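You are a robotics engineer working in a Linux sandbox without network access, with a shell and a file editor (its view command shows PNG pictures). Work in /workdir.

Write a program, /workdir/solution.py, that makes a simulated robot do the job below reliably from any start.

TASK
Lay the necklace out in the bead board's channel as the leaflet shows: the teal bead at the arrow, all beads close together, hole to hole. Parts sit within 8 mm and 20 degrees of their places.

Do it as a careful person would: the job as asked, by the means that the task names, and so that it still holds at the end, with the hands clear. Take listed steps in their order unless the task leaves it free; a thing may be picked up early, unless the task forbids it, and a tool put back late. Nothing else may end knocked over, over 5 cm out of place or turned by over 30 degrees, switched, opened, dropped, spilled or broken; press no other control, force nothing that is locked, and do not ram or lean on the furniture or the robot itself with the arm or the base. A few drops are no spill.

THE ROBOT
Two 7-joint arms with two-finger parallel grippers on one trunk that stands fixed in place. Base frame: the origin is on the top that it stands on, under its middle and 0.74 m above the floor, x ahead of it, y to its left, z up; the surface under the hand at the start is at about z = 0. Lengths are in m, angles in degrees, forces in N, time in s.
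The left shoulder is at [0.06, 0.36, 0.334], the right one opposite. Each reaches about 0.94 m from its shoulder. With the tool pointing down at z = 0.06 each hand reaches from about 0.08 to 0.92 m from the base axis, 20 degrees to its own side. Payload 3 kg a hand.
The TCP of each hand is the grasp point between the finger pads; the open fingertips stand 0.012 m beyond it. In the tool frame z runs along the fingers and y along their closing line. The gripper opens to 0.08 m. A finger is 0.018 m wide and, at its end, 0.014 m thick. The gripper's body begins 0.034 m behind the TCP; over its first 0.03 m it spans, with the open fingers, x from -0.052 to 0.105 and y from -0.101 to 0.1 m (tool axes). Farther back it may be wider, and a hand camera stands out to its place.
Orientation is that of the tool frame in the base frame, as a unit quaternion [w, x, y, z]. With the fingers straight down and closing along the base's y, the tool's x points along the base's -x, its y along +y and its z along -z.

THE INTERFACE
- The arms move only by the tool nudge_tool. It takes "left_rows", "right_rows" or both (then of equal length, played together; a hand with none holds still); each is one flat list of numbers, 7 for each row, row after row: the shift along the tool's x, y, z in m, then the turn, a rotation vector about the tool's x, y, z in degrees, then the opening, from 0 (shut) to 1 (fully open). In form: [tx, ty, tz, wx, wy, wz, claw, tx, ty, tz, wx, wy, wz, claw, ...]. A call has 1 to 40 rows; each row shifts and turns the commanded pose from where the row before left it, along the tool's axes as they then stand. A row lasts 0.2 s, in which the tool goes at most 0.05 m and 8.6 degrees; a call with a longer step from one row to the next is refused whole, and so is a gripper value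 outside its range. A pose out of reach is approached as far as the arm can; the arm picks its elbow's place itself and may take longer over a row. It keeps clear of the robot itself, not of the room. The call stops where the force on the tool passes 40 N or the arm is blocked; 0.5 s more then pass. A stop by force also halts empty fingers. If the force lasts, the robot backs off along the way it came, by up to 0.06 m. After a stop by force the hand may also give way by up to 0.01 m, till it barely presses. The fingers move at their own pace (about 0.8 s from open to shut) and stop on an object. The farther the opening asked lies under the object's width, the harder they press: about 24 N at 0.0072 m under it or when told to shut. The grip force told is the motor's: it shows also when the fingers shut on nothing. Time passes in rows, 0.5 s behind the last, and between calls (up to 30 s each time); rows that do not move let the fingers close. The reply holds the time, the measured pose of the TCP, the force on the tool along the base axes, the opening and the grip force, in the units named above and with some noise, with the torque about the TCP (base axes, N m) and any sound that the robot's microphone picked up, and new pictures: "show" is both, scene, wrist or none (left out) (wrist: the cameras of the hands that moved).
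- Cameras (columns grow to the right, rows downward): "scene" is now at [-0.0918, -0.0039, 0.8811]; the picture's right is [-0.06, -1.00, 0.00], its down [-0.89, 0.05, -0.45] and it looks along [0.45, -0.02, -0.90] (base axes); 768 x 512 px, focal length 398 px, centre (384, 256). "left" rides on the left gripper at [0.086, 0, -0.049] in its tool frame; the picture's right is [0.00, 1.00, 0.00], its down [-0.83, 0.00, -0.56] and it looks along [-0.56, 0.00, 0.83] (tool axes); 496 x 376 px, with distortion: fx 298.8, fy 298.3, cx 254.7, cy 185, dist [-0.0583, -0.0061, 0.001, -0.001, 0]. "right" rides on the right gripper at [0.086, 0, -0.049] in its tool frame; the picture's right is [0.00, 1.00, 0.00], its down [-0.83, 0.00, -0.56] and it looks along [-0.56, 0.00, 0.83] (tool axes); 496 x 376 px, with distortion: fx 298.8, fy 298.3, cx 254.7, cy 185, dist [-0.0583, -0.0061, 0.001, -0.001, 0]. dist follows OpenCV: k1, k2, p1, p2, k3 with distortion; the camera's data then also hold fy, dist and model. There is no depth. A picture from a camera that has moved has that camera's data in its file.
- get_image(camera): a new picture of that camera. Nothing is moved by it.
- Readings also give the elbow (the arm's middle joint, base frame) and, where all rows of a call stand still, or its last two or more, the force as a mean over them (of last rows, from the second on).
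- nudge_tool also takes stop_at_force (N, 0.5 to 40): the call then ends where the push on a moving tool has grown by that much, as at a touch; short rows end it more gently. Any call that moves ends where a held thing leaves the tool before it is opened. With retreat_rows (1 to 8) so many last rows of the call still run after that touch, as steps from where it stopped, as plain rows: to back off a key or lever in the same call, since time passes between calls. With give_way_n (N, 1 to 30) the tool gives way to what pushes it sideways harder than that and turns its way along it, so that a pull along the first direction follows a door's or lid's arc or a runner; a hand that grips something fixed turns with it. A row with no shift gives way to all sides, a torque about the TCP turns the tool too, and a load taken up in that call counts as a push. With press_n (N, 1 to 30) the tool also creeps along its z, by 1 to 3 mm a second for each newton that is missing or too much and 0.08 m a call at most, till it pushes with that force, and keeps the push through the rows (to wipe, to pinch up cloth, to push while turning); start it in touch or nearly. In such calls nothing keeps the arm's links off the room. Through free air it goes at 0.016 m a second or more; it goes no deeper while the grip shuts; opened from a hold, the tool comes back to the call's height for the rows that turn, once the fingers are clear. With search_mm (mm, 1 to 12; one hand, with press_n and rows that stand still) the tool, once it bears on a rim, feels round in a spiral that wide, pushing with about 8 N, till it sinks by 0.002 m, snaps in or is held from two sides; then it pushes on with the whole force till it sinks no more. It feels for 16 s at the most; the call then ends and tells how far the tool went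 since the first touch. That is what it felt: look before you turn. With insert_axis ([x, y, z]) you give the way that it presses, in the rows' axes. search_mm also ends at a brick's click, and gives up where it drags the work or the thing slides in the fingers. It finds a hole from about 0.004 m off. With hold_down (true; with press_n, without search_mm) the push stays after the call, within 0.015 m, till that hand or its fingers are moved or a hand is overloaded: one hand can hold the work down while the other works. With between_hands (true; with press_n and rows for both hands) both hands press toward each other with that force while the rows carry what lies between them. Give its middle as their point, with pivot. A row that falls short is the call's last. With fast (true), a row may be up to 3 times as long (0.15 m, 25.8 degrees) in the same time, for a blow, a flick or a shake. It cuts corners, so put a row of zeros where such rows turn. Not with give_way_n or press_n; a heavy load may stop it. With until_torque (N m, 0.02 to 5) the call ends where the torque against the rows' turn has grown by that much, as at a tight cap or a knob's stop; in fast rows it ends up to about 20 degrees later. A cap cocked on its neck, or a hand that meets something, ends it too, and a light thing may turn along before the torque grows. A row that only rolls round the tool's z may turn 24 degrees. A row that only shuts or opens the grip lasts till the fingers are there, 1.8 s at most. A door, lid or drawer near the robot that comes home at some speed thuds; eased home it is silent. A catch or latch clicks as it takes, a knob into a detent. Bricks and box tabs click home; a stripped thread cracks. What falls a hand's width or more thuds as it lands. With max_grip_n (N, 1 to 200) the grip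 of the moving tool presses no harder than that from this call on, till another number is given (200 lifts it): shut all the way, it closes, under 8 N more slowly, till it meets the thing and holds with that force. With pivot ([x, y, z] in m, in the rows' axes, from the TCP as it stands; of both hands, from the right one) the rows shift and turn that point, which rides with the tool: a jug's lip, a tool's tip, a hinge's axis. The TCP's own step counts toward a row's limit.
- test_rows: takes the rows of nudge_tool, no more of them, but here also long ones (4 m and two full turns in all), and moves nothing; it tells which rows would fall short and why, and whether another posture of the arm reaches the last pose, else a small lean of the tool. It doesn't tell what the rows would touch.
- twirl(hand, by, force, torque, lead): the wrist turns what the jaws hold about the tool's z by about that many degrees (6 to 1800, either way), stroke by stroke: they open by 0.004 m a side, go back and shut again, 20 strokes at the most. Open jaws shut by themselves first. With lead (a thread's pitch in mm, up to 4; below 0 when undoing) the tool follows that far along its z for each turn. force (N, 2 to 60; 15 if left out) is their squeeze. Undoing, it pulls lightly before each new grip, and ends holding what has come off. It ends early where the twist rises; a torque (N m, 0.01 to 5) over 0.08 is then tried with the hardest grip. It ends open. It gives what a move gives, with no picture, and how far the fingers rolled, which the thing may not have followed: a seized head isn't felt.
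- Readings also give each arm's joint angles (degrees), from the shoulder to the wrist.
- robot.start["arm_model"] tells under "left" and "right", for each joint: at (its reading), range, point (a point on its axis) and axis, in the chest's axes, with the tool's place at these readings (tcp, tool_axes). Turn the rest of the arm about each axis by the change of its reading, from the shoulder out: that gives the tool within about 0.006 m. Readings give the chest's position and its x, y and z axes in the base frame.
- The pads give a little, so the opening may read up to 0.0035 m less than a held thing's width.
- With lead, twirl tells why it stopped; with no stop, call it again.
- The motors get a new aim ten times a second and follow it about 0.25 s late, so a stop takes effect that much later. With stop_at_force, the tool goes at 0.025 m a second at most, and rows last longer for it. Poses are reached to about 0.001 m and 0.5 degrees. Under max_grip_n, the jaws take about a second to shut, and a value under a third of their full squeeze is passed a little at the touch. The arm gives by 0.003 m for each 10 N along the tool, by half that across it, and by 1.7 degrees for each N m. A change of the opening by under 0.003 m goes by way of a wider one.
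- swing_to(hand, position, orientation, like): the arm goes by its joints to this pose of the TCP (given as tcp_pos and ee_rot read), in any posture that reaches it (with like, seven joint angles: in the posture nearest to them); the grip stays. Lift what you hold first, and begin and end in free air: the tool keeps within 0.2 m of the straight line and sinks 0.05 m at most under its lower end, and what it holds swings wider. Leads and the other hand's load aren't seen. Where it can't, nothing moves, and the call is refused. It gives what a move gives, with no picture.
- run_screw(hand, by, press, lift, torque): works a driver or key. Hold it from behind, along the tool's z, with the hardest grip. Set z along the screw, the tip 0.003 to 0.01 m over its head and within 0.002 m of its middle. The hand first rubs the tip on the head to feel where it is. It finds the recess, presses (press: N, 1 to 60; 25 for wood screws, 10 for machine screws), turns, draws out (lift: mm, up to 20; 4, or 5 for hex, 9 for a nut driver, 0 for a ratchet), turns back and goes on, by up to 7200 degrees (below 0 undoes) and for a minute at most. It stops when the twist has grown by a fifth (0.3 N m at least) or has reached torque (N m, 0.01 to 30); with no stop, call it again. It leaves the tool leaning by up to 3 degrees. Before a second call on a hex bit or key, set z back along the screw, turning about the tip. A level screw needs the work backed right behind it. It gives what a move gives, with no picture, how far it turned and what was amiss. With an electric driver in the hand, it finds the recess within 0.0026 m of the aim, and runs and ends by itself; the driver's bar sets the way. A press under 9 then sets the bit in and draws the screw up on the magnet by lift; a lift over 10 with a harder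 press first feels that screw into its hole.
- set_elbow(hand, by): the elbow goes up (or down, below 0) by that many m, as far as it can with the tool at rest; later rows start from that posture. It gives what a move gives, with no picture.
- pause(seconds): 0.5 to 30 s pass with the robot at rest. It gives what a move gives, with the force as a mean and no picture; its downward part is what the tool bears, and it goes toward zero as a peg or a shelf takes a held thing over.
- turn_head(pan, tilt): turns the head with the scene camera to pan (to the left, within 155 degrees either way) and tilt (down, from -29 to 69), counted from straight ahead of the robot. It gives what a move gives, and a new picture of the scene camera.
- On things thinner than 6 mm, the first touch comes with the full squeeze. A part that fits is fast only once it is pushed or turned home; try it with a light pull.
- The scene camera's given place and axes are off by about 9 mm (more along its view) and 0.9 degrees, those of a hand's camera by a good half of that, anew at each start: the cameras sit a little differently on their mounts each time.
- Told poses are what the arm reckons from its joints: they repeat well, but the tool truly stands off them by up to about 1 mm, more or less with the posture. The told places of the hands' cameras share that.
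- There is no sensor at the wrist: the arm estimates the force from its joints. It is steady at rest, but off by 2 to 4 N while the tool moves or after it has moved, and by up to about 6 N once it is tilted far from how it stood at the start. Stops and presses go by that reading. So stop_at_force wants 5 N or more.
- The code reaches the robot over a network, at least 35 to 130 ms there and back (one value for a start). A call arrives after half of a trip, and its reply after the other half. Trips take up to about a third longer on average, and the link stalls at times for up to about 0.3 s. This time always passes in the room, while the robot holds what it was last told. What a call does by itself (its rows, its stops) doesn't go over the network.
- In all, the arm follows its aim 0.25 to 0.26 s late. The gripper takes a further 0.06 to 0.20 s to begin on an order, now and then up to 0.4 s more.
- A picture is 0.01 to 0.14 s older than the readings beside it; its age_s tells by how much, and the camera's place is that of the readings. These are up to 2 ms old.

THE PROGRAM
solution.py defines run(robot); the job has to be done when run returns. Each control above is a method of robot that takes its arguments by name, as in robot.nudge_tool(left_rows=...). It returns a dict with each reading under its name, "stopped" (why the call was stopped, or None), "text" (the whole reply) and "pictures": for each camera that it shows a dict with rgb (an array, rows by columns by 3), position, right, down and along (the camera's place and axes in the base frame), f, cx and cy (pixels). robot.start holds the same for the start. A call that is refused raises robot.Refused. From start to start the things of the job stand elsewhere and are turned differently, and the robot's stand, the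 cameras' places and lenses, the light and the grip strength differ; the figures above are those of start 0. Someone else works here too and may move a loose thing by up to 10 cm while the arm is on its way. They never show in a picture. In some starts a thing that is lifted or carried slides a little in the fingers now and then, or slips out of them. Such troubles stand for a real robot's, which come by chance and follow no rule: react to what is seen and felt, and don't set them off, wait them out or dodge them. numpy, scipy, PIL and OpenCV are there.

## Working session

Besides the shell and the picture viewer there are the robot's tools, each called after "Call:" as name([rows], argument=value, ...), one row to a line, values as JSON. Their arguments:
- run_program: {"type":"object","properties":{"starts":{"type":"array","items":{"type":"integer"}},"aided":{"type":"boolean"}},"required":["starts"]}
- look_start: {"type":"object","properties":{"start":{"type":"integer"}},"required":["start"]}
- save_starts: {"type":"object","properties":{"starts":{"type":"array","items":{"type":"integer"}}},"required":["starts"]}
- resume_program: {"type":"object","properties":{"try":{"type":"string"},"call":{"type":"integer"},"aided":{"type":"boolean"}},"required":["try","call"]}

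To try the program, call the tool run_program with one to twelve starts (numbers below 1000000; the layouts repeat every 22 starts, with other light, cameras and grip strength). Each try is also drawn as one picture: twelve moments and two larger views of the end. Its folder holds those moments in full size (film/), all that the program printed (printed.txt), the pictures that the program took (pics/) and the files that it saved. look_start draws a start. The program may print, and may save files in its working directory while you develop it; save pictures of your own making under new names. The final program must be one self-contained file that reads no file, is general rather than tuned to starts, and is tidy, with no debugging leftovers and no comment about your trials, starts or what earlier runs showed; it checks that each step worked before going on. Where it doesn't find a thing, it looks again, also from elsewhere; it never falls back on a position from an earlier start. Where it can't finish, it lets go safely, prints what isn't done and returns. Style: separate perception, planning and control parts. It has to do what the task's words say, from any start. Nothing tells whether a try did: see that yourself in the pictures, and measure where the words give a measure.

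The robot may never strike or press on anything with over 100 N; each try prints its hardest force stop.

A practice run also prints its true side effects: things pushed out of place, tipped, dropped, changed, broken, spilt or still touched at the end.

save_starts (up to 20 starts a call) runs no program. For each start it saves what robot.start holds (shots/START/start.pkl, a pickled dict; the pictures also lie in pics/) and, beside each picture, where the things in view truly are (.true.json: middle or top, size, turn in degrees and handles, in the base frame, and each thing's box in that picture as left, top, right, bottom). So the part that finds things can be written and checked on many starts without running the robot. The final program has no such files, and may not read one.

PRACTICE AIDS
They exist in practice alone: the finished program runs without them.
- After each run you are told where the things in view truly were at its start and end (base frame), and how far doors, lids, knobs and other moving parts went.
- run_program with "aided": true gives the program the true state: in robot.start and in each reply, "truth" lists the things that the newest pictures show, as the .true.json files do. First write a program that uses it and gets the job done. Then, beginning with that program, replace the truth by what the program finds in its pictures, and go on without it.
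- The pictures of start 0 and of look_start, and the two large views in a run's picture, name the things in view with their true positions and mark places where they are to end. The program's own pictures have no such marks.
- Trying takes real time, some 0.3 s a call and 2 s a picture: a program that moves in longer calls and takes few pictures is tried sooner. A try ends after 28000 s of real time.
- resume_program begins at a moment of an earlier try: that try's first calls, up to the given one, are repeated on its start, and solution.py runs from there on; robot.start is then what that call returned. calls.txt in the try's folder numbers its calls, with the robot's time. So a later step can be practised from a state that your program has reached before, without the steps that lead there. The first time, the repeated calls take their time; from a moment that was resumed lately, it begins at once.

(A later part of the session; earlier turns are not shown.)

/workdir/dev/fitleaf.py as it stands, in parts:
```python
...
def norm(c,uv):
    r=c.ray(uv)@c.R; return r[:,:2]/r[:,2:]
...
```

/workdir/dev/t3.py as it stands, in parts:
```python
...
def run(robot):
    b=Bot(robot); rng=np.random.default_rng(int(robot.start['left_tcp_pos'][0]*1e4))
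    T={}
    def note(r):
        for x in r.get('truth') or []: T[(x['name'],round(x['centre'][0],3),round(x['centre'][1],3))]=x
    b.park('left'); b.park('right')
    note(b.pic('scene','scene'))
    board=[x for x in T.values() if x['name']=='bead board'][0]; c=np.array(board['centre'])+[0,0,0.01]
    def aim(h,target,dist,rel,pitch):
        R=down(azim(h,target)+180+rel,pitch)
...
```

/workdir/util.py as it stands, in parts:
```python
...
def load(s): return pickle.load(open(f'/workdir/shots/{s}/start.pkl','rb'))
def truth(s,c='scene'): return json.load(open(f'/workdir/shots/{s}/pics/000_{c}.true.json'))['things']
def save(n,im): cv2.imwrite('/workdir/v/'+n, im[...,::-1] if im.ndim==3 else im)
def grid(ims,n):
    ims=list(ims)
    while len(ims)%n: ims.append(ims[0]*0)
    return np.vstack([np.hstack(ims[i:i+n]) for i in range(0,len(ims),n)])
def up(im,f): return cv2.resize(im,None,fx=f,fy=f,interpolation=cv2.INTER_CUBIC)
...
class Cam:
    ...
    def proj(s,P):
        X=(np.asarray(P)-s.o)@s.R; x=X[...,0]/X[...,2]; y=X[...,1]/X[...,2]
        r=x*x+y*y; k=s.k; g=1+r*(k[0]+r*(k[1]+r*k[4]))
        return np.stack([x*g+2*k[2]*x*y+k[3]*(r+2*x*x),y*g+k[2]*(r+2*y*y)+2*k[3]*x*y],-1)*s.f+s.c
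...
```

```bash
cd /workdir; grep -v -E "s (get_image|test_rows|nudge_tool)$" runs/007_start13/calls.txt | cut -c1-250; python3 - <<'E'
from util import *
import glob
ims=[]
for f in sorted(glob.glob('runs/007*/log.pkl')):
    L=pickle.load(open(f,'rb'))
    for l in L[:-1]:
        if l['tag'][0]=='close':
            if l['state']['stopped']: print(f,l['state']['stopped'],l['hand'],l['state'][l['hand']+'_tcp_pos'],l['state'][l['hand']+'_ee_rot'],l['tag'][1])
            c=Cam(l['pic']); u,v=c.proj(l['tag'][1]['centre'])
            im=cv2.getRectSubPix(c.rgb,(110,110),(float(u),float(v))); im=up(im,1.6)
            cv2.putText(im,f[14:16]+' t%d'%l['tag'][1]['tilt'],(2,12),0,0.45,(255,255,255)); ims.append(im)
print(len(ims)); save('a.png',grid(ims,9))
E
```

```text
runs/007_start13/log.pkl stopped in row 14 (left hand): the force on the tool passed its limit at 40 N (the readings are from after the stop); the commanded pose is now the measured one left [0.5317, 0.2139, 0.1211] [0.004, 0.566, 0.825, 0.003] {'name': 'green barrel bead', 'centre': [0.512, 0.419, 0.01], 'size': [0.021, 0.019, 0.019], 'yaw': -142.0, 'tilt': 0, 'foot_top_z': [0.0, 0.019]}
46
```

View /workdir/v/a.png

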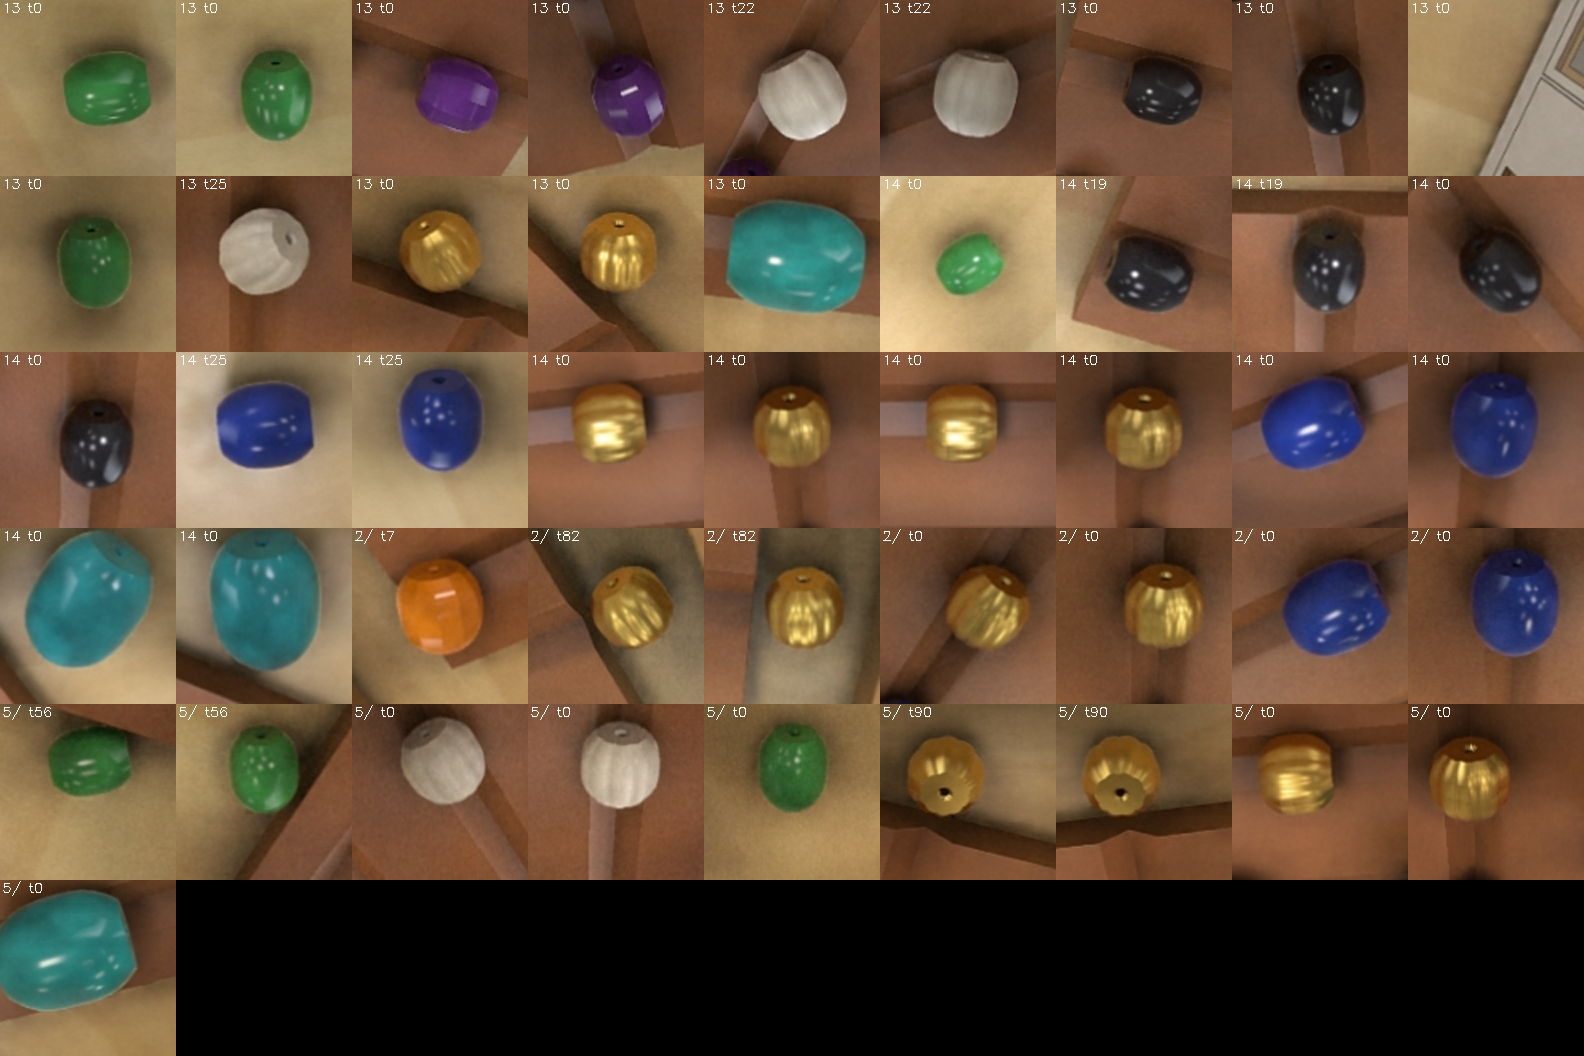

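```bash
cd /workdir; mkdir -p src; cat > src/00_head.py <<'E'
"""Lay the leaflet's necklace out in the bead board's channel.

The parts, in order: the job's data, geometry, perception, planning, control
and the job itself.  Lengths are in m and angles in degrees unless noted.
"""
from collections import namedtuple
from dataclasses import dataclass, field
from functools import lru_cache

import cv2
import numpy as np
from scipy.optimize import least_squares, minimize
from scipy.spatial import cKDTree
from scipy.spatial.transform import Rotation

# =============================================================================
# The job's data
# =============================================================================

# half: half the length along the hole; radius: at the waist; face: radius of
# the flat ends; place: arc length from the arrow, as in the leaflet's plan.
Kind = namedtuple("Kind", "name half radius face place")
KINDS = [
    Kind("teal", 0.0160, 0.0140, 0.0087, 0.0),
    Kind("gold", 0.0085, 0.0100, 0.0062, 0.0266),
    Kind("red", 0.0120, 0.0120, 0.0074, 0.0491),
    Kind("white", 0.0095, 0.0105, 0.0065, 0.0726),
    Kind("blue", 0.0115, 0.0110, 0.0068, 0.0956),
    Kind("orange", 0.0095, 0.0100, 0.0062, 0.1186),
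    Kind("green", 0.0105, 0.0095, 0.0059, 0.1403),
    Kind("purple", 0.0090, 0.0090, 0.0056, 0.1612),
    Kind("black", 0.0090, 0.0085, 0.0053, 0.1803),
    Kind("pink", 0.0090, 0.0080, 0.0050, 0.1993),
]

# The bead board, in its own frame: the arrow points along -y.
BOARD_HALF = np.array([0.122, 0.1075])
MAT_HALF = np.array([0.112, 0.0975])
MAT_HEIGHT = 0.020
BEND_RADIUS, BEND_CENTRE = 0.085, 0.0125
ARROW = np.array([[0.0, -0.060], [0.008, -0.0395], [-0.008, -0.0395]])

TRAY_HALF, TRAY_HEIGHT = np.array([0.11, 0.075]), 0.013
LEAFLET_HALF_WIDTH, LEAFLET_HEIGHT, LEAFLET_RUN = 0.21, 0.265, 0.10

# The hand, in the tool frame.
CAMERA_MOUNT = np.array([0.086, 0.0, -0.049])
CAMERA_SIGHT = np.array([-0.56, 0.0, 0.83])
FINGER_TIP, FINGER_HALF_WIDTH, FINGER_THICKNESS, FULL_OPENING = 0.012, 0.009, 0.014, 0.08

E
cat > src/10_geom.py <<'E'

# =============================================================================
# Geometry
# =============================================================================

UP = np.array([0.0, 0.0, 1.0])
Pose = namedtuple("Pose", "p R")


def unit(v):
    return v / np.linalg.norm(v, axis=-1, keepdims=True)


def wrap(angle):
    return (angle + 180.0) % 360.0 - 180.0


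def heading(v):
    return np.degrees(np.arctan2(v[1], v[0]))


def level(yaw):
    """The level unit vector with this heading."""
    return np.array([np.cos(np.radians(yaw)), np.sin(np.radians(yaw)), 0.0])


def turn(vector):
    """The rotation matrix of a rotation vector in degrees."""
    return cv2.Rodrigues(np.radians(np.asarray(vector, float)))[0]


def turn_between(first, second):
    """The rotation vector, in degrees and in the first frame, that leads to the second."""
    return np.degrees(Rotation.from_matrix(first.T @ second).as_rotvec())


def line_angle(a, b):
    """The angle between two undirected unit vectors."""
    return np.degrees(np.arccos(np.clip(np.abs(a @ b), 0.0, 1.0)))


def tool_axes(yaw, pitch=0.0, roll=0.0):
    """Fingers down, the camera's side towards yaw; a pitch above 0 lifts the camera's side."""
    x = level(yaw)
    upright = np.column_stack([x, np.cross(-UP, x), -UP])
    return upright @ turn([roll, 0, 0]) @ turn([0, pitch, 0])


@dataclass
class Frame:
    """Where a thing that stands level is."""
    origin: np.ndarray
    yaw: float

    @property
    def axes(self):
        return turn([0, 0, self.yaw])

    def to_world(self, points):
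        points = np.asarray(points, float)
        return points @ self.axes[:, :points.shape[-1]].T + self.origin

    def to_local(self, points):
        return (np.asarray(points, float) - self.origin) @ self.axes


def channel_point(arc, inset=0.0):
    """Board coordinates at an arc length from the arrow, inset towards the board's middle."""
    arc = np.asarray(arc, float)
    angle = np.clip(arc / BEND_RADIUS, -np.pi / 2, np.pi / 2)
    straight = np.abs(arc) - np.abs(angle) * BEND_RADIUS
    radius = BEND_RADIUS - inset
    return np.stack([radius * np.sin(angle), BEND_CENTRE - radius * np.cos(angle) + straight], -1)


def channel_yaw(arc):
    return np.degrees(np.clip(arc / BEND_RADIUS, -np.pi / 2, np.pi / 2))


TICK_NUMBERS = np.array([k for k in range(-21, 22) if k])
TICKS = channel_point(TICK_NUMBERS * 0.01, np.where(TICK_NUMBERS % 5 == 0, 0.020, 0.017))

E
cat > src/20_view.py <<'E'

# =============================================================================
# Perception: pictures
# =============================================================================

@dataclass
class Camera:
    """What has been learnt about a camera: its mounting error and its colour cast."""
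    mount: np.ndarray = field(default_factory=lambda: np.zeros(6))
    cast: np.ndarray = field(default_factory=lambda: np.ones(3, np.float32))


class View:
    """A picture with its camera's place; tool and opening tell where the fingers are in it."""

    def __init__(self, picture, camera, tool=None, opening=FULL_OPENING):
        self.rgb = np.asarray(picture["rgb"])[..., :3]
        self.camera, self.tool, self.opening = camera, tool, opening
        self.told_place = np.array(picture["position"], float)
        u, _, v = np.linalg.svd(np.array([picture[k] for k in ("right", "down", "along")], float).T)
        self.told_axes = u @ v
        self.focal = np.array([picture["f"], picture.get("fy", picture["f"])], float)
        self.centre = np.array([picture["cx"], picture["cy"]], float)
        self.dist = np.array(picture.get("dist", np.zeros(5)), float)
        self.size = np.array(self.rgb.shape[1::-1])

    @property
    def place(self):
        return self.told_place + self.told_axes @ self.camera.mount[:3]

    @property
    def axes(self):
        return self.told_axes @ cv2.Rodrigues(self.camera.mount[3:])[0]

    @property
    def colours(self):
        """The picture without the camera's colour cast."""
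        return self.rgb.astype(np.float32) / self.camera.cast

    def _distortion(self, x, y):
        k1, k2, p1, p2, k3 = self.dist
        r = np.minimum(x * x + y * y, 2.5)
        return (1 + r * (k1 + r * (k2 + r * k3)),
                2 * p1 * x * y + p2 * (r + 2 * x * x), p1 * (r + 2 * y * y) + 2 * p2 * x * y)

    def project(self, points):
        local = (points - self.place) @ self.axes
        depth = np.maximum(local[..., 2], 1e-3)
        x, y = local[..., 0] / depth, local[..., 1] / depth
        gain, dx, dy = self._distortion(x, y)
        return np.stack([x * gain + dx, y * gain + dy], -1) * self.focal + self.centre

    def rays(self, pixels):
        seen = (np.asarray(pixels, float) - self.centre) / self.focal
        x, y = seen[..., 0], seen[..., 1]
        for _ in range(6):
            gain, dx, dy = self._distortion(x, y)
            x, y = (seen[..., 0] - dx) / gain, (seen[..., 1] - dy) / gain
        return unit(np.stack([x, y, np.ones_like(x)], -1) @ self.axes.T)

    def at_height(self, pixels, z):
        rays = self.rays(pixels)
        return self.place + rays * ((z - self.place[2]) / np.minimum(rays[..., 2:], -0.05))

    def free_pixels(self):
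        """1 where the picture isn't covered by the hand's own fingers."""
        mask = np.ones(self.rgb.shape[:2], np.uint8)
        if self.tool is not None:
            for side in (-1, 1):
                corners = [[x, side * (self.opening / 2 + y), z]
                           for x in (-0.0095, 0.0095) for z, thick in ((0.0125, 0.015), (-0.034, 0.028))
                           for y in (-0.0003, thick)]
                pixels = self.project(np.array(corners) @ self.tool.R.T + self.tool.p)
                cv2.fillConvexPoly(mask, cv2.convexHull(np.round(pixels).astype(np.int32)), 0)
        return mask

    def resample(self, points, image=None):
        """The picture at a grid of points, and where it has anything to tell."""
        pixels = self.project(points).astype(np.float32)
        image = self.colours if image is None else image
        values = cv2.remap(image, pixels, None, cv2.INTER_CUBIC, borderMode=cv2.BORDER_REPLICATE)
        valid = cv2.remap(self.free_pixels(), pixels, None, cv2.INTER_NEAREST)
        return np.maximum(values, 0), valid > 0

    def sees(self, point, margin=0):
        pixel = self.project(point)
        if (pixel < margin).any() or (pixel > self.size - 1 - margin).any():
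            return False
        return bool(self.free_pixels()[int(pixel[1]), int(pixel[0])])


class Plan:
    """A square grid on a level plane, to look at pictures as if from straight above."""

    def __init__(self, low, high, step):
        self.low, self.step = np.array(low, float), step
        self.x, self.y = np.meshgrid(np.arange(low[0], high[0], step), np.arange(low[1], high[1], step))

    def points(self, z):
        return np.stack([self.x, self.y, np.full_like(self.x, z)], -1)

    def position(self, column, row):
        return self.low + self.step * np.array([column, row], float)


def shades(rgb):
    """Log brightness, redness and yellowness; shade changes only the first."""
    logs = np.log(np.asarray(rgb, np.float32) + 12.0)
    red, green, blue = logs[..., 0], logs[..., 1], logs[..., 2]
    return np.stack([(red + green + blue) / 3, red - green, (red + green) / 2 - blue], -1)


def box_distance(local, half):
    """The signed distance of points from a rectangle about the origin."""
    over = np.abs(local) - half
    return np.linalg.norm(np.maximum(over, 0), axis=-1) + np.minimum(over.max(-1), 0)


def best_rectangle(evidence, plan, template, yaws):
    """The position, yaw and score at which template(local xy) best matches the evidence."""
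    reach = np.arange(-0.19, 0.19 + plan.step / 2, plan.step)
    grid = np.stack(np.meshgrid(reach - reach.mean(), reach - reach.mean()), -1)
    best = (None, None, -np.inf)
    for yaw in yaws:
        kernel = template(grid @ turn([0, 0, yaw])[:2, :2]).astype(np.float32)
        scores = cv2.filter2D(evidence.astype(np.float32), -1, kernel, borderType=cv2.BORDER_CONSTANT)
        _, score, _, cell = cv2.minMaxLoc(scores)
        if score > best[2]:
            best = (plan.position(*cell), float(yaw), score)
    return best

E
cat > src/30_board.py <<'E'

# =============================================================================
# Perception: the bead board, and the cameras' mounts
# =============================================================================

def spot_board(view):
    """The board's rough place: a grey rectangle in wood, with a white arrow.  None if unseen."""
    plan = Plan((0.0, -0.42), (0.62, 0.42), 0.004)
    rgb, valid = view.resample(plan.points(MAT_HEIGHT), cv2.GaussianBlur(view.colours, (0, 0), 0.8))
    tone = shades(rgb)
    greyness = np.clip((0.28 - tone[..., 2]) / 0.1, -1, 1) * valid

    def template(local):
        distance = box_distance(local, MAT_HALF)
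        inner, outer = (distance < 0) & (distance > -0.03), (distance > 0) & (distance < 0.016)
        return (inner / inner.sum() - outer / outer.sum()) / 2

    _, yaw, _ = best_rectangle(greyness, plan, template, np.arange(0, 180, 4))
    middle, yaw, score = best_rectangle(greyness, plan, template, yaw + np.arange(-3, 4))
    if score < 0.6:
        return None
    light = cv2.GaussianBlur(view.colours.min(2), (0, 0), 1.0)
    spots = ARROW.mean(0) + 0.003 * np.stack(np.meshgrid([-1, 0, 1], [-1, 0, 1]), -1)
    choices = [Frame(np.append(middle, MAT_HEIGHT), wrap(yaw + half_turn)) for half_turn in (0, 180)]
    return max(choices, key=lambda frame: view.resample(frame.to_world(spots), light)[0].max())


def light_marks(view, board):
    """The board coordinates of the small light marks on and around the mat."""
    plan = Plan((-0.11, -0.10), (0.11, 0.125), 0.0005)
    grey, valid = view.resample(board.to_world(plan.points(0.0)), view.colours.min(2))
    grey = cv2.GaussianBlur(grey, (0, 0), 1.0)
    ground = cv2.medianBlur(np.clip(grey, 0, 255).astype(np.uint8), 15).astype(np.float32)
    excess = (grey - ground) / (ground + 10) * cv2.erode(valid.astype(np.uint8), np.ones((9, 9)))
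    count, labels, stats, _ = cv2.connectedComponentsWithStats((excess > 0.055).astype(np.uint8))
    marks = []
    for label in range(1, count):
        left, top, width, height, area = stats[label]
        if 10 <= area <= 130 and 6 <= max(width, height) <= 28:
            window = np.s_[top:top + height, left:left + width]
            weight = (excess[window] - 0.04) * (labels[window] == label)
            marks.append([np.average(plan.x[window], weights=weight),
                          np.average(plan.y[window], weights=weight)])
    return np.array(marks).reshape(-1, 2)


def match_ticks(view, board, slack):
    """The ticks seen, and their pixels, if the board is within slack of its supposed place."""
    marks = light_marks(view, board)
    if len(marks) < 5:
        return np.zeros((0, 2)), np.zeros((0, 2))
    tree = cKDTree(marks)
    shifts = (marks[:, None] - TICKS).reshape(-1, 2)
    shifts = np.vstack([[0.0, 0.0], shifts[np.linalg.norm(shifts, axis=1) < slack]])
    twists = (-3, -1.5, 0, 1.5, 3) if slack > 0.005 else (0,)
    guesses = np.concatenate([TICKS @ turn([0, 0, a])[:2, :2].T + shifts[:, None] for a in twists])
    guess = guesses[np.exp(-(tree.query(guesses)[0] / 0.0016) ** 2).sum(1).argmax()]
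    near, nearest = np.zeros(len(TICKS), bool), None
    for tolerance in (0.0025, 0.0018, 0.0012):
        distance, nearest = tree.query(guess)
        near = distance < tolerance
        if near.sum() < 5:
            return np.zeros((0, 2)), np.zeros((0, 2))
        ticks, seen = TICKS[near] @ [1, 1j], marks[nearest[near]] @ [1, 1j]
        similar = np.polyval(np.polyfit(ticks, seen, 1), TICKS @ [1, 1j])
        guess = np.column_stack([similar.real, similar.imag])
    return TICKS[near], view.project(board.to_world(marks[nearest[near]]))


def calibrate(views, board):
    """Fit the camera's mount and the board's place to the ticks in several views of one hand.

    Returns the board's frame, or None if the views don't agree with the pattern.
    """
    camera = views[0].camera

    def misfit(values, matches):
        camera.mount = values[4:]
        frame = Frame(values[:3], np.degrees(values[3]))
        errors = [(view.project(frame.to_world(ticks)) - pixels).ravel()
                  for view, (ticks, pixels) in zip(views, matches)]
        prior = np.r_[(values[2] - MAT_HEIGHT) / 0.001, values[4:7] / 0.02, values[7:] / 0.03]
        return np.concatenate(errors + [prior])

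    values = np.r_[board.origin, np.radians(board.yaw), camera.mount]
    for slack in (0.03, 0.012, 0.003):
        matches = [match_ticks(view, board, slack) for view in views]
        matches = [(ticks, pixels) if len(ticks) >= 14 else (ticks[:0], pixels[:0]) for ticks, pixels in matches]
        fit = least_squares(misfit, values, args=(matches,), x_scale=0.001, loss="soft_l1", f_scale=0.5)
        values = fit.x
        camera.mount, board = values[4:], Frame(values[:3], np.degrees(values[3]))
    enough = sum(len(ticks) > 0 for ticks, _ in matches) >= 3
    if enough and np.median(np.abs(fit.fun)) < 0.6:
        return board
    camera.mount = np.zeros(6)
    return None


def refit_board(view, board, slack=0.003):
    """The board's frame as this view's ticks tell it; None if they aren't about where they were."""
    ticks, pixels = match_ticks(view, board, slack)
    if len(ticks) < 6:
        return None

    def misfit(change):
        frame = Frame(board.origin + np.append(change[:2], 0.0), board.yaw + np.degrees(change[2]))
        return np.append((view.project(frame.to_world(ticks)) - pixels).ravel(), change[2] / 0.003)

    change = least_squares(misfit, np.zeros(3), x_scale=0.001, loss="soft_l1", f_scale=0.5).x
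    return Frame(board.origin + np.append(change[:2], 0.0), board.yaw + np.degrees(change[2]))


def learn_cast(view, board):
    """Take the mat's grey for the camera's neutral colour."""
    grey, valid = view.resample(board.to_world(Plan((-0.05, -0.03), (0.05, 0.08), 0.004).points(0.0)),
                                view.rgb.astype(np.float32))
    colour = np.median(grey[valid], axis=0)
    view.camera.cast = (colour / colour.mean()).astype(np.float32)

E
cat > dev/lib.py <<'E'
import sys,glob,os; sys.path.insert(0,'/workdir')
from util import *
for f in sorted(glob.glob('/workdir/src/*.py')): exec(compile(open(f).read(),f,'exec'))
def mkview(l,cams):
    h=l['hand']; st=l['state']
    if h=='scene': return View(l['pic'],cams[h])
    q=st[h+'_ee_rot']
    return View(l['pic'],cams[h],Pose(np.array(st[h+'_tcp_pos']),Rotation.from_quat([*q[1:],q[0]]).as_matrix()),st[h+'_opening'])
E
cat > dev/e_board.py <<'E'
from lib import *
import time
for s in range(40):
    d=load(s); t=[x for x in truth(s) if x['name']=='bead board'][0]
    t0=time.time(); b=spot_board(View(d['pictures']['scene'],Camera()))
    print(s,None if b is None else (np.round((b.origin-t['centre'])[:2]*1000).tolist(),round(wrap(b.yaw-t['yaw']))),end='; ')
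print(time.time()-t0)
for f in sorted(glob.glob('/workdir/runs/007*/log.pkl')):
    L=pickle.load(open(f,'rb')); cams={k:Camera() for k in('scene','left','right')}
    t=[x for x in L[-1] if x['name']=='bead board'][0]
    for h in('left','right'):
        V=[mkview(l,cams) for l in L[:-1] if l['hand']==h and l['tag']=='calib']
        t0=time.time(); b0=spot_board(V[0]); b=calibrate(V,b0); learn_cast(V[0],b)
        print(f[-16:-8],h,np.round((b.origin-t['centre'])*1000,1),round(wrap(b.yaw-t['yaw']),2),np.round(cams[h].mount*1000,1),cams[h].cast.round(2),[len(match_ticks(v,b,0.003)[0]) for v in V],[np.round((refit_board(v,b).origin-b.origin)[:2]*1000,1).tolist() for v in V],round(time.time()-t0,1))
E
cd dev; python3 e_board.py
```

```text
0 ([26.0, -2.0], 0); 1 ([14.0, 9.0], -1); 2 ([-3.0, 1.0], -1); 3 ([-2.0, 15.0], 0); 4 ([0.0, 12.0], 1); 5 ([6.0, 4.0], 1); 6 ([3.0, 0.0], 1); 7 ([4.0, 14.0], 1); 8 ([18.0, 3.0], 0); 9 ([5.0, 11.0], 0); 10 ([2.0, 18.0], -1); 11 ([-10.0, 16.0], 2); 12 ([8.0, 15.0], -2); 13 ([-2.0, 7.0], -1); 14 ([12.0, -4.0], -1); 15 ([-4.0, -7.0], 0); 16 ([6.0, -3.0], 0); 17 ([-11.0, 18.0], -1); 18 ([-3.0, 1.0], -1); 19 ([12.0, -8.0], 0); 20 ([15.0, -11.0], 0); 21 ([5.0, 21.0], 0); 22 ([-2.0, 2.0], 0); 23 ([6.0, 5.0], 0); 24 ([-7.0, 9.0], 0); 25 ([-10.0, 19.0], 0); 26 ([4.0, 12.0], 1); 27 ([2.0, 16.0], 1); 28 ([-9.0, 3.0], 0); 29 ([20.0, -6.0], 1); 30 ([-6.0, 7.0], 0); 31 ([-7.0, 11.0], 1); 32 ([18.0, -22.0], 0); 33 ([6.0, 8.0], 1); 34 ([16.0, -9.0], 1); 35 ([10.0, 3.0], 1); 36 ([8.0, 12.0], 0); 37 ([12.0, 17.0], 0); 38 ([14.0, -3.0], 0); 39 ([1.0, -18.0], 0); 0.1536848545074463
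_start13 left [ 0.1 -1.8  9.9] -0.39 [-2.   0.3 -3.9 10.  -5.8 -0.4] [1.   0.99 1.01] [42, 42, 42, 42] [[-0.0, -0.0], [-0.0, 0.0], [0.0, -0.0], [0.0, 0.0]] 1.0
_start13 right [-0.4 -1.5  9.9] -0.15 [ 1.5  1.9 -2.9 -3.9 -4.3  3.5] [1.03 1.   0.97] [42, 42, 42, 42] [[-0.2, 0.0], [-0.0, -0.1], [0.1, 0.2], [0.0, -0.0]] 0.9
_start14 left [-0.4  1.6 10.1] -0.29 [ -3.1  -3.8   7.7 -10.3   4.2  -1.4] [0.97 0.99 1.04] [42, 42, 42, 40] [[-0.1, -0.0], [-0.0, 0.1], [0.1, -0.1], [0.0, 0.0]] 0.9
_start14 right [0.  1.1 9.9] 0.05 [ 0.3  4.1 -3.6  0.4 -2.4 -8. ] [0.97 0.98 1.05] [42, 42, 42, 40] [[-0.2, 0.0], [-0.0, -0.1], [0.1, 0.2], [0.0, -0.0]] 0.9
7_start2 left [-2.2  1.   9.7] 0.08 [-1.1  1.   4.4  3.4  2.4 -1.7] [1.04 0.99 0.97] [42, 42, 42, 40] [[-0.2, -0.1], [-0.0, 0.1], [0.1, -0.1], [0.0, 0.0]] 1.0
7_start2 right [-1.8  0.5  9.8] 0.0 [-4.8  2.  -0.5 -5.8 10.4  1.3] [1. 1. 1.] [42, 42, 42, 40] [[-0.1, 0.1], [-0.0, -0.0], [0.1, 0.1], [0.0, -0.0]] 1.0
7_start5 left [ 1.4 -0.9 10. ] -0.16 [-0.3  7.2 -9.1 -2.1  8.1  6.6] [1.05 1.   0.95] [42, 42, 42, 40] [[-0.2, 0.0], [-0.0, 0.1], [0.0, -0.2], [0.1, 0.0]] 0.9
7_start5 right [ 0.6 -0.5  9.8] 0.2 [ 4.7  2.7  0.2 -5.7  5.9  0.6] [1.05 1.   0.96] [42, 42, 42, 40] [[-0.4, 0.0], [-0.0, -0.1], [0.1, 0.3], [0.1, -0.1]] 0.9
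```

```bash
cd /workdir && ls -la . src dev runs && cat src/00_head.py src/10_geom.py
```

```text
.:
total 48
drwxr-xr-x  9 agent agent 4096 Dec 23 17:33 .
drwxr-xr-x 22 root  root  4096 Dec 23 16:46 ..
drwxr-xr-x  2 agent agent 4096 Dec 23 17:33 dev
drwxr-xr-x  2 agent agent 4096 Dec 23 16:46 pics
drwxr-xr-x 10 agent agent 4096 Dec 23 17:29 runs
drwxr-xr-x 42 agent agent 4096 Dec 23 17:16 shots
-rw-r--r--  1 agent agent 7238 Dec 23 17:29 solution.py
drwxr-xr-x  2 agent agent 4096 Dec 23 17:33 src
drwxr-xr-x  3 agent agent 4096 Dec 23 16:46 start0
-rw-r--r--  1 agent agent 1849 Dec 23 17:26 util.py
drwxr-xr-x  2 agent agent 4096 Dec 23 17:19 v

dev:
total 52
drwxr-xr-x 2 agent agent 4096 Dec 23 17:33 .
drwxr-xr-x 9 agent agent 4096 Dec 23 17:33 ..
-rw-r--r-- 1 agent agent 4602 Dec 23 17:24 base.py
-rw-r--r-- 1 agent agent 1026 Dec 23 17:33 e_board.py
-rw-r--r-- 1 agent agent 2858 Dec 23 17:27 fitboard.py
-rw-r--r-- 1 agent agent 2417 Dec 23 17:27 fitleaf.py
-rw-r--r-- 1 agent agent 1374 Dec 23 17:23 kin0.py
-rw-r--r-- 1 agent agent  409 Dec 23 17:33 lib.py
-rw-r--r-- 1 agent agent 1228 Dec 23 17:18 t1.py
-rw-r--r-- 1 agent agent 1173 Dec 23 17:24 t2.py
-rw-r--r-- 1 agent agent 2636 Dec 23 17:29 t3.py
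-rw-r--r-- 1 agent agent  248 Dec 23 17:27 x006.npy

runs:
total 40
drwxr-xr-x 10 agent agent 4096 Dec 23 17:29 .
drwxr-xr-x  9 agent agent 4096 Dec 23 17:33 ..
drwxr-xr-x  3 agent agent 4096 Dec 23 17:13 002_start1
drwxr-xr-x  4 agent agent 4096 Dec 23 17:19 004_start0
drwxr-xr-x  4 agent agent 4096 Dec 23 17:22 005_start0
drwxr-xr-x  4 agent agent 4096 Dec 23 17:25 006_start0
drwxr-xr-x  4 agent agent 4096 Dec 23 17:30 007_start13
drwxr-xr-x  4 agent agent 4096 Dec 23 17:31 007_start14
drwxr-xr-x  4 agent agent 4096 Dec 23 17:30 007_start2
drwxr-xr-x  4 agent agent 4096 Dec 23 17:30 007_start5

src:
total 32
drwxr-xr-x 2 agent agent 4096 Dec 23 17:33 .
drwxr-xr-x 9 agent agent 4096 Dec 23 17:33 ..
-rw-r--r-- 1 agent agent 2003 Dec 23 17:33 00_head.py
-rw-r--r-- 1 agent agent 2455 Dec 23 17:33 10_geom.py
-rw-r--r-- 1 agent agent 5796 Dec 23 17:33 20_view.py
-rw-r--r-- 1 agent agent 6018 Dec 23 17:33 30_board.py
"""Lay the leaflet's necklace out in the bead board's channel.

The parts, in order: the job's data, geometry, perception, planning, control
and the job itself.  Lengths are in m and angles in degrees unless noted.
"""
from collections import namedtuple
from dataclasses import dataclass, field
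from functools import lru_cache

import cv2
import numpy as np
from scipy.optimize import least_squares, minimize
from scipy.spatial import cKDTree
from scipy.spatial.transform import Rotation

# =============================================================================
# The job's data
# =============================================================================

# half: half the length along the hole; radius: at the waist; face: radius of
# the flat ends; place: arc length from the arrow, as in the leaflet's plan.
Kind = namedtuple("Kind", "name half radius face place")
KINDS = [
    Kind("teal", 0.0160, 0.0140, 0.0087, 0.0),
    Kind("gold", 0.0085, 0.0100, 0.0062, 0.0266),
    Kind("red", 0.0120, 0.0120, 0.0074, 0.0491),
    Kind("white", 0.0095, 0.0105, 0.0065, 0.0726),
    Kind("blue", 0.0115, 0.0110, 0.0068, 0.0956),
    Kind("orange", 0.0095, 0.0100, 0.0062, 0.1186),
    Kind("green", 0.0105, 0.0095, 0.0059, 0.1403),
    Kind("purple", 0.0090, 0.0090, 0.0056, 0.1612),
    Kind("black", 0.0090, 0.0085, 0.0053, 0.1803),
    Kind("pink", 0.0090, 0.0080, 0.0050, 0.1993),
]

# The bead board, in its own frame: the arrow points along -y.
BOARD_HALF = np.array([0.122, 0.1075])
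MAT_HALF = np.array([0.112, 0.0975])
MAT_HEIGHT = 0.020
BEND_RADIUS, BEND_CENTRE = 0.085, 0.0125
ARROW = np.array([[0.0, -0.060], [0.008, -0.0395], [-0.008, -0.0395]])

TRAY_HALF, TRAY_HEIGHT = np.array([0.11, 0.075]), 0.013
LEAFLET_HALF_WIDTH, LEAFLET_HEIGHT, LEAFLET_RUN = 0.21, 0.265, 0.10

# The hand, in the tool frame.
CAMERA_MOUNT = np.array([0.086, 0.0, -0.049])
CAMERA_SIGHT = np.array([-0.56, 0.0, 0.83])
FINGER_TIP, FINGER_HALF_WIDTH, FINGER_THICKNESS, FULL_OPENING = 0.012, 0.009, 0.014, 0.08


# =============================================================================
# Geometry
# =============================================================================

UP = np.array([0.0, 0.0, 1.0])
Pose = namedtuple("Pose", "p R")


def unit(v):
    return v / np.linalg.norm(v, axis=-1, keepdims=True)


def wrap(angle):
    return (angle + 180.0) % 360.0 - 180.0


def heading(v):
    return np.degrees(np.arctan2(v[1], v[0]))


def level(yaw):
    """The level unit vector with this heading."""
    return np.array([np.cos(np.radians(yaw)), np.sin(np.radians(yaw)), 0.0])


def turn(vector):
    """The rotation matrix of a rotation vector in degrees."""
    return cv2.Rodrigues(np.radians(np.asarray(vector, float)))[0]


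def turn_between(first, second):
    """The rotation vector, in degrees and in the first frame, that leads to the second."""
    return np.degrees(Rotation.from_matrix(first.T @ second).as_rotvec())


def line_angle(a, b):
    """The angle between two undirected unit vectors."""
    return np.degrees(np.arccos(np.clip(np.abs(a @ b), 0.0, 1.0)))


def tool_axes(yaw, pitch=0.0, roll=0.0):
    """Fingers down, the camera's side towards yaw; a pitch above 0 lifts the camera's side."""
    x = level(yaw)
    upright = np.column_stack([x, np.cross(-UP, x), -UP])
    return upright @ turn([roll, 0, 0]) @ turn([0, pitch, 0])


@dataclass
class Frame:
    """Where a thing that stands level is."""
    origin: np.ndarray
    yaw: float

    @property
    def axes(self):
        return turn([0, 0, self.yaw])

    def to_world(self, points):
        points = np.asarray(points, float)
        return points @ self.axes[:, :points.shape[-1]].T + self.origin

    def to_local(self, points):
        return (np.asarray(points, float) - self.origin) @ self.axes


def channel_point(arc, inset=0.0):
    """Board coordinates at an arc length from the arrow, inset towards the board's middle."""
    arc = np.asarray(arc, float)
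    angle = np.clip(arc / BEND_RADIUS, -np.pi / 2, np.pi / 2)
    straight = np.abs(arc) - np.abs(angle) * BEND_RADIUS
    radius = BEND_RADIUS - inset
    return np.stack([radius * np.sin(angle), BEND_CENTRE - radius * np.cos(angle) + straight], -1)


def channel_yaw(arc):
    return np.degrees(np.clip(arc / BEND_RADIUS, -np.pi / 2, np.pi / 2))


TICK_NUMBERS = np.array([k for k in range(-21, 22) if k])
TICKS = channel_point(TICK_NUMBERS * 0.01, np.where(TICK_NUMBERS % 5 == 0, 0.020, 0.017))
```

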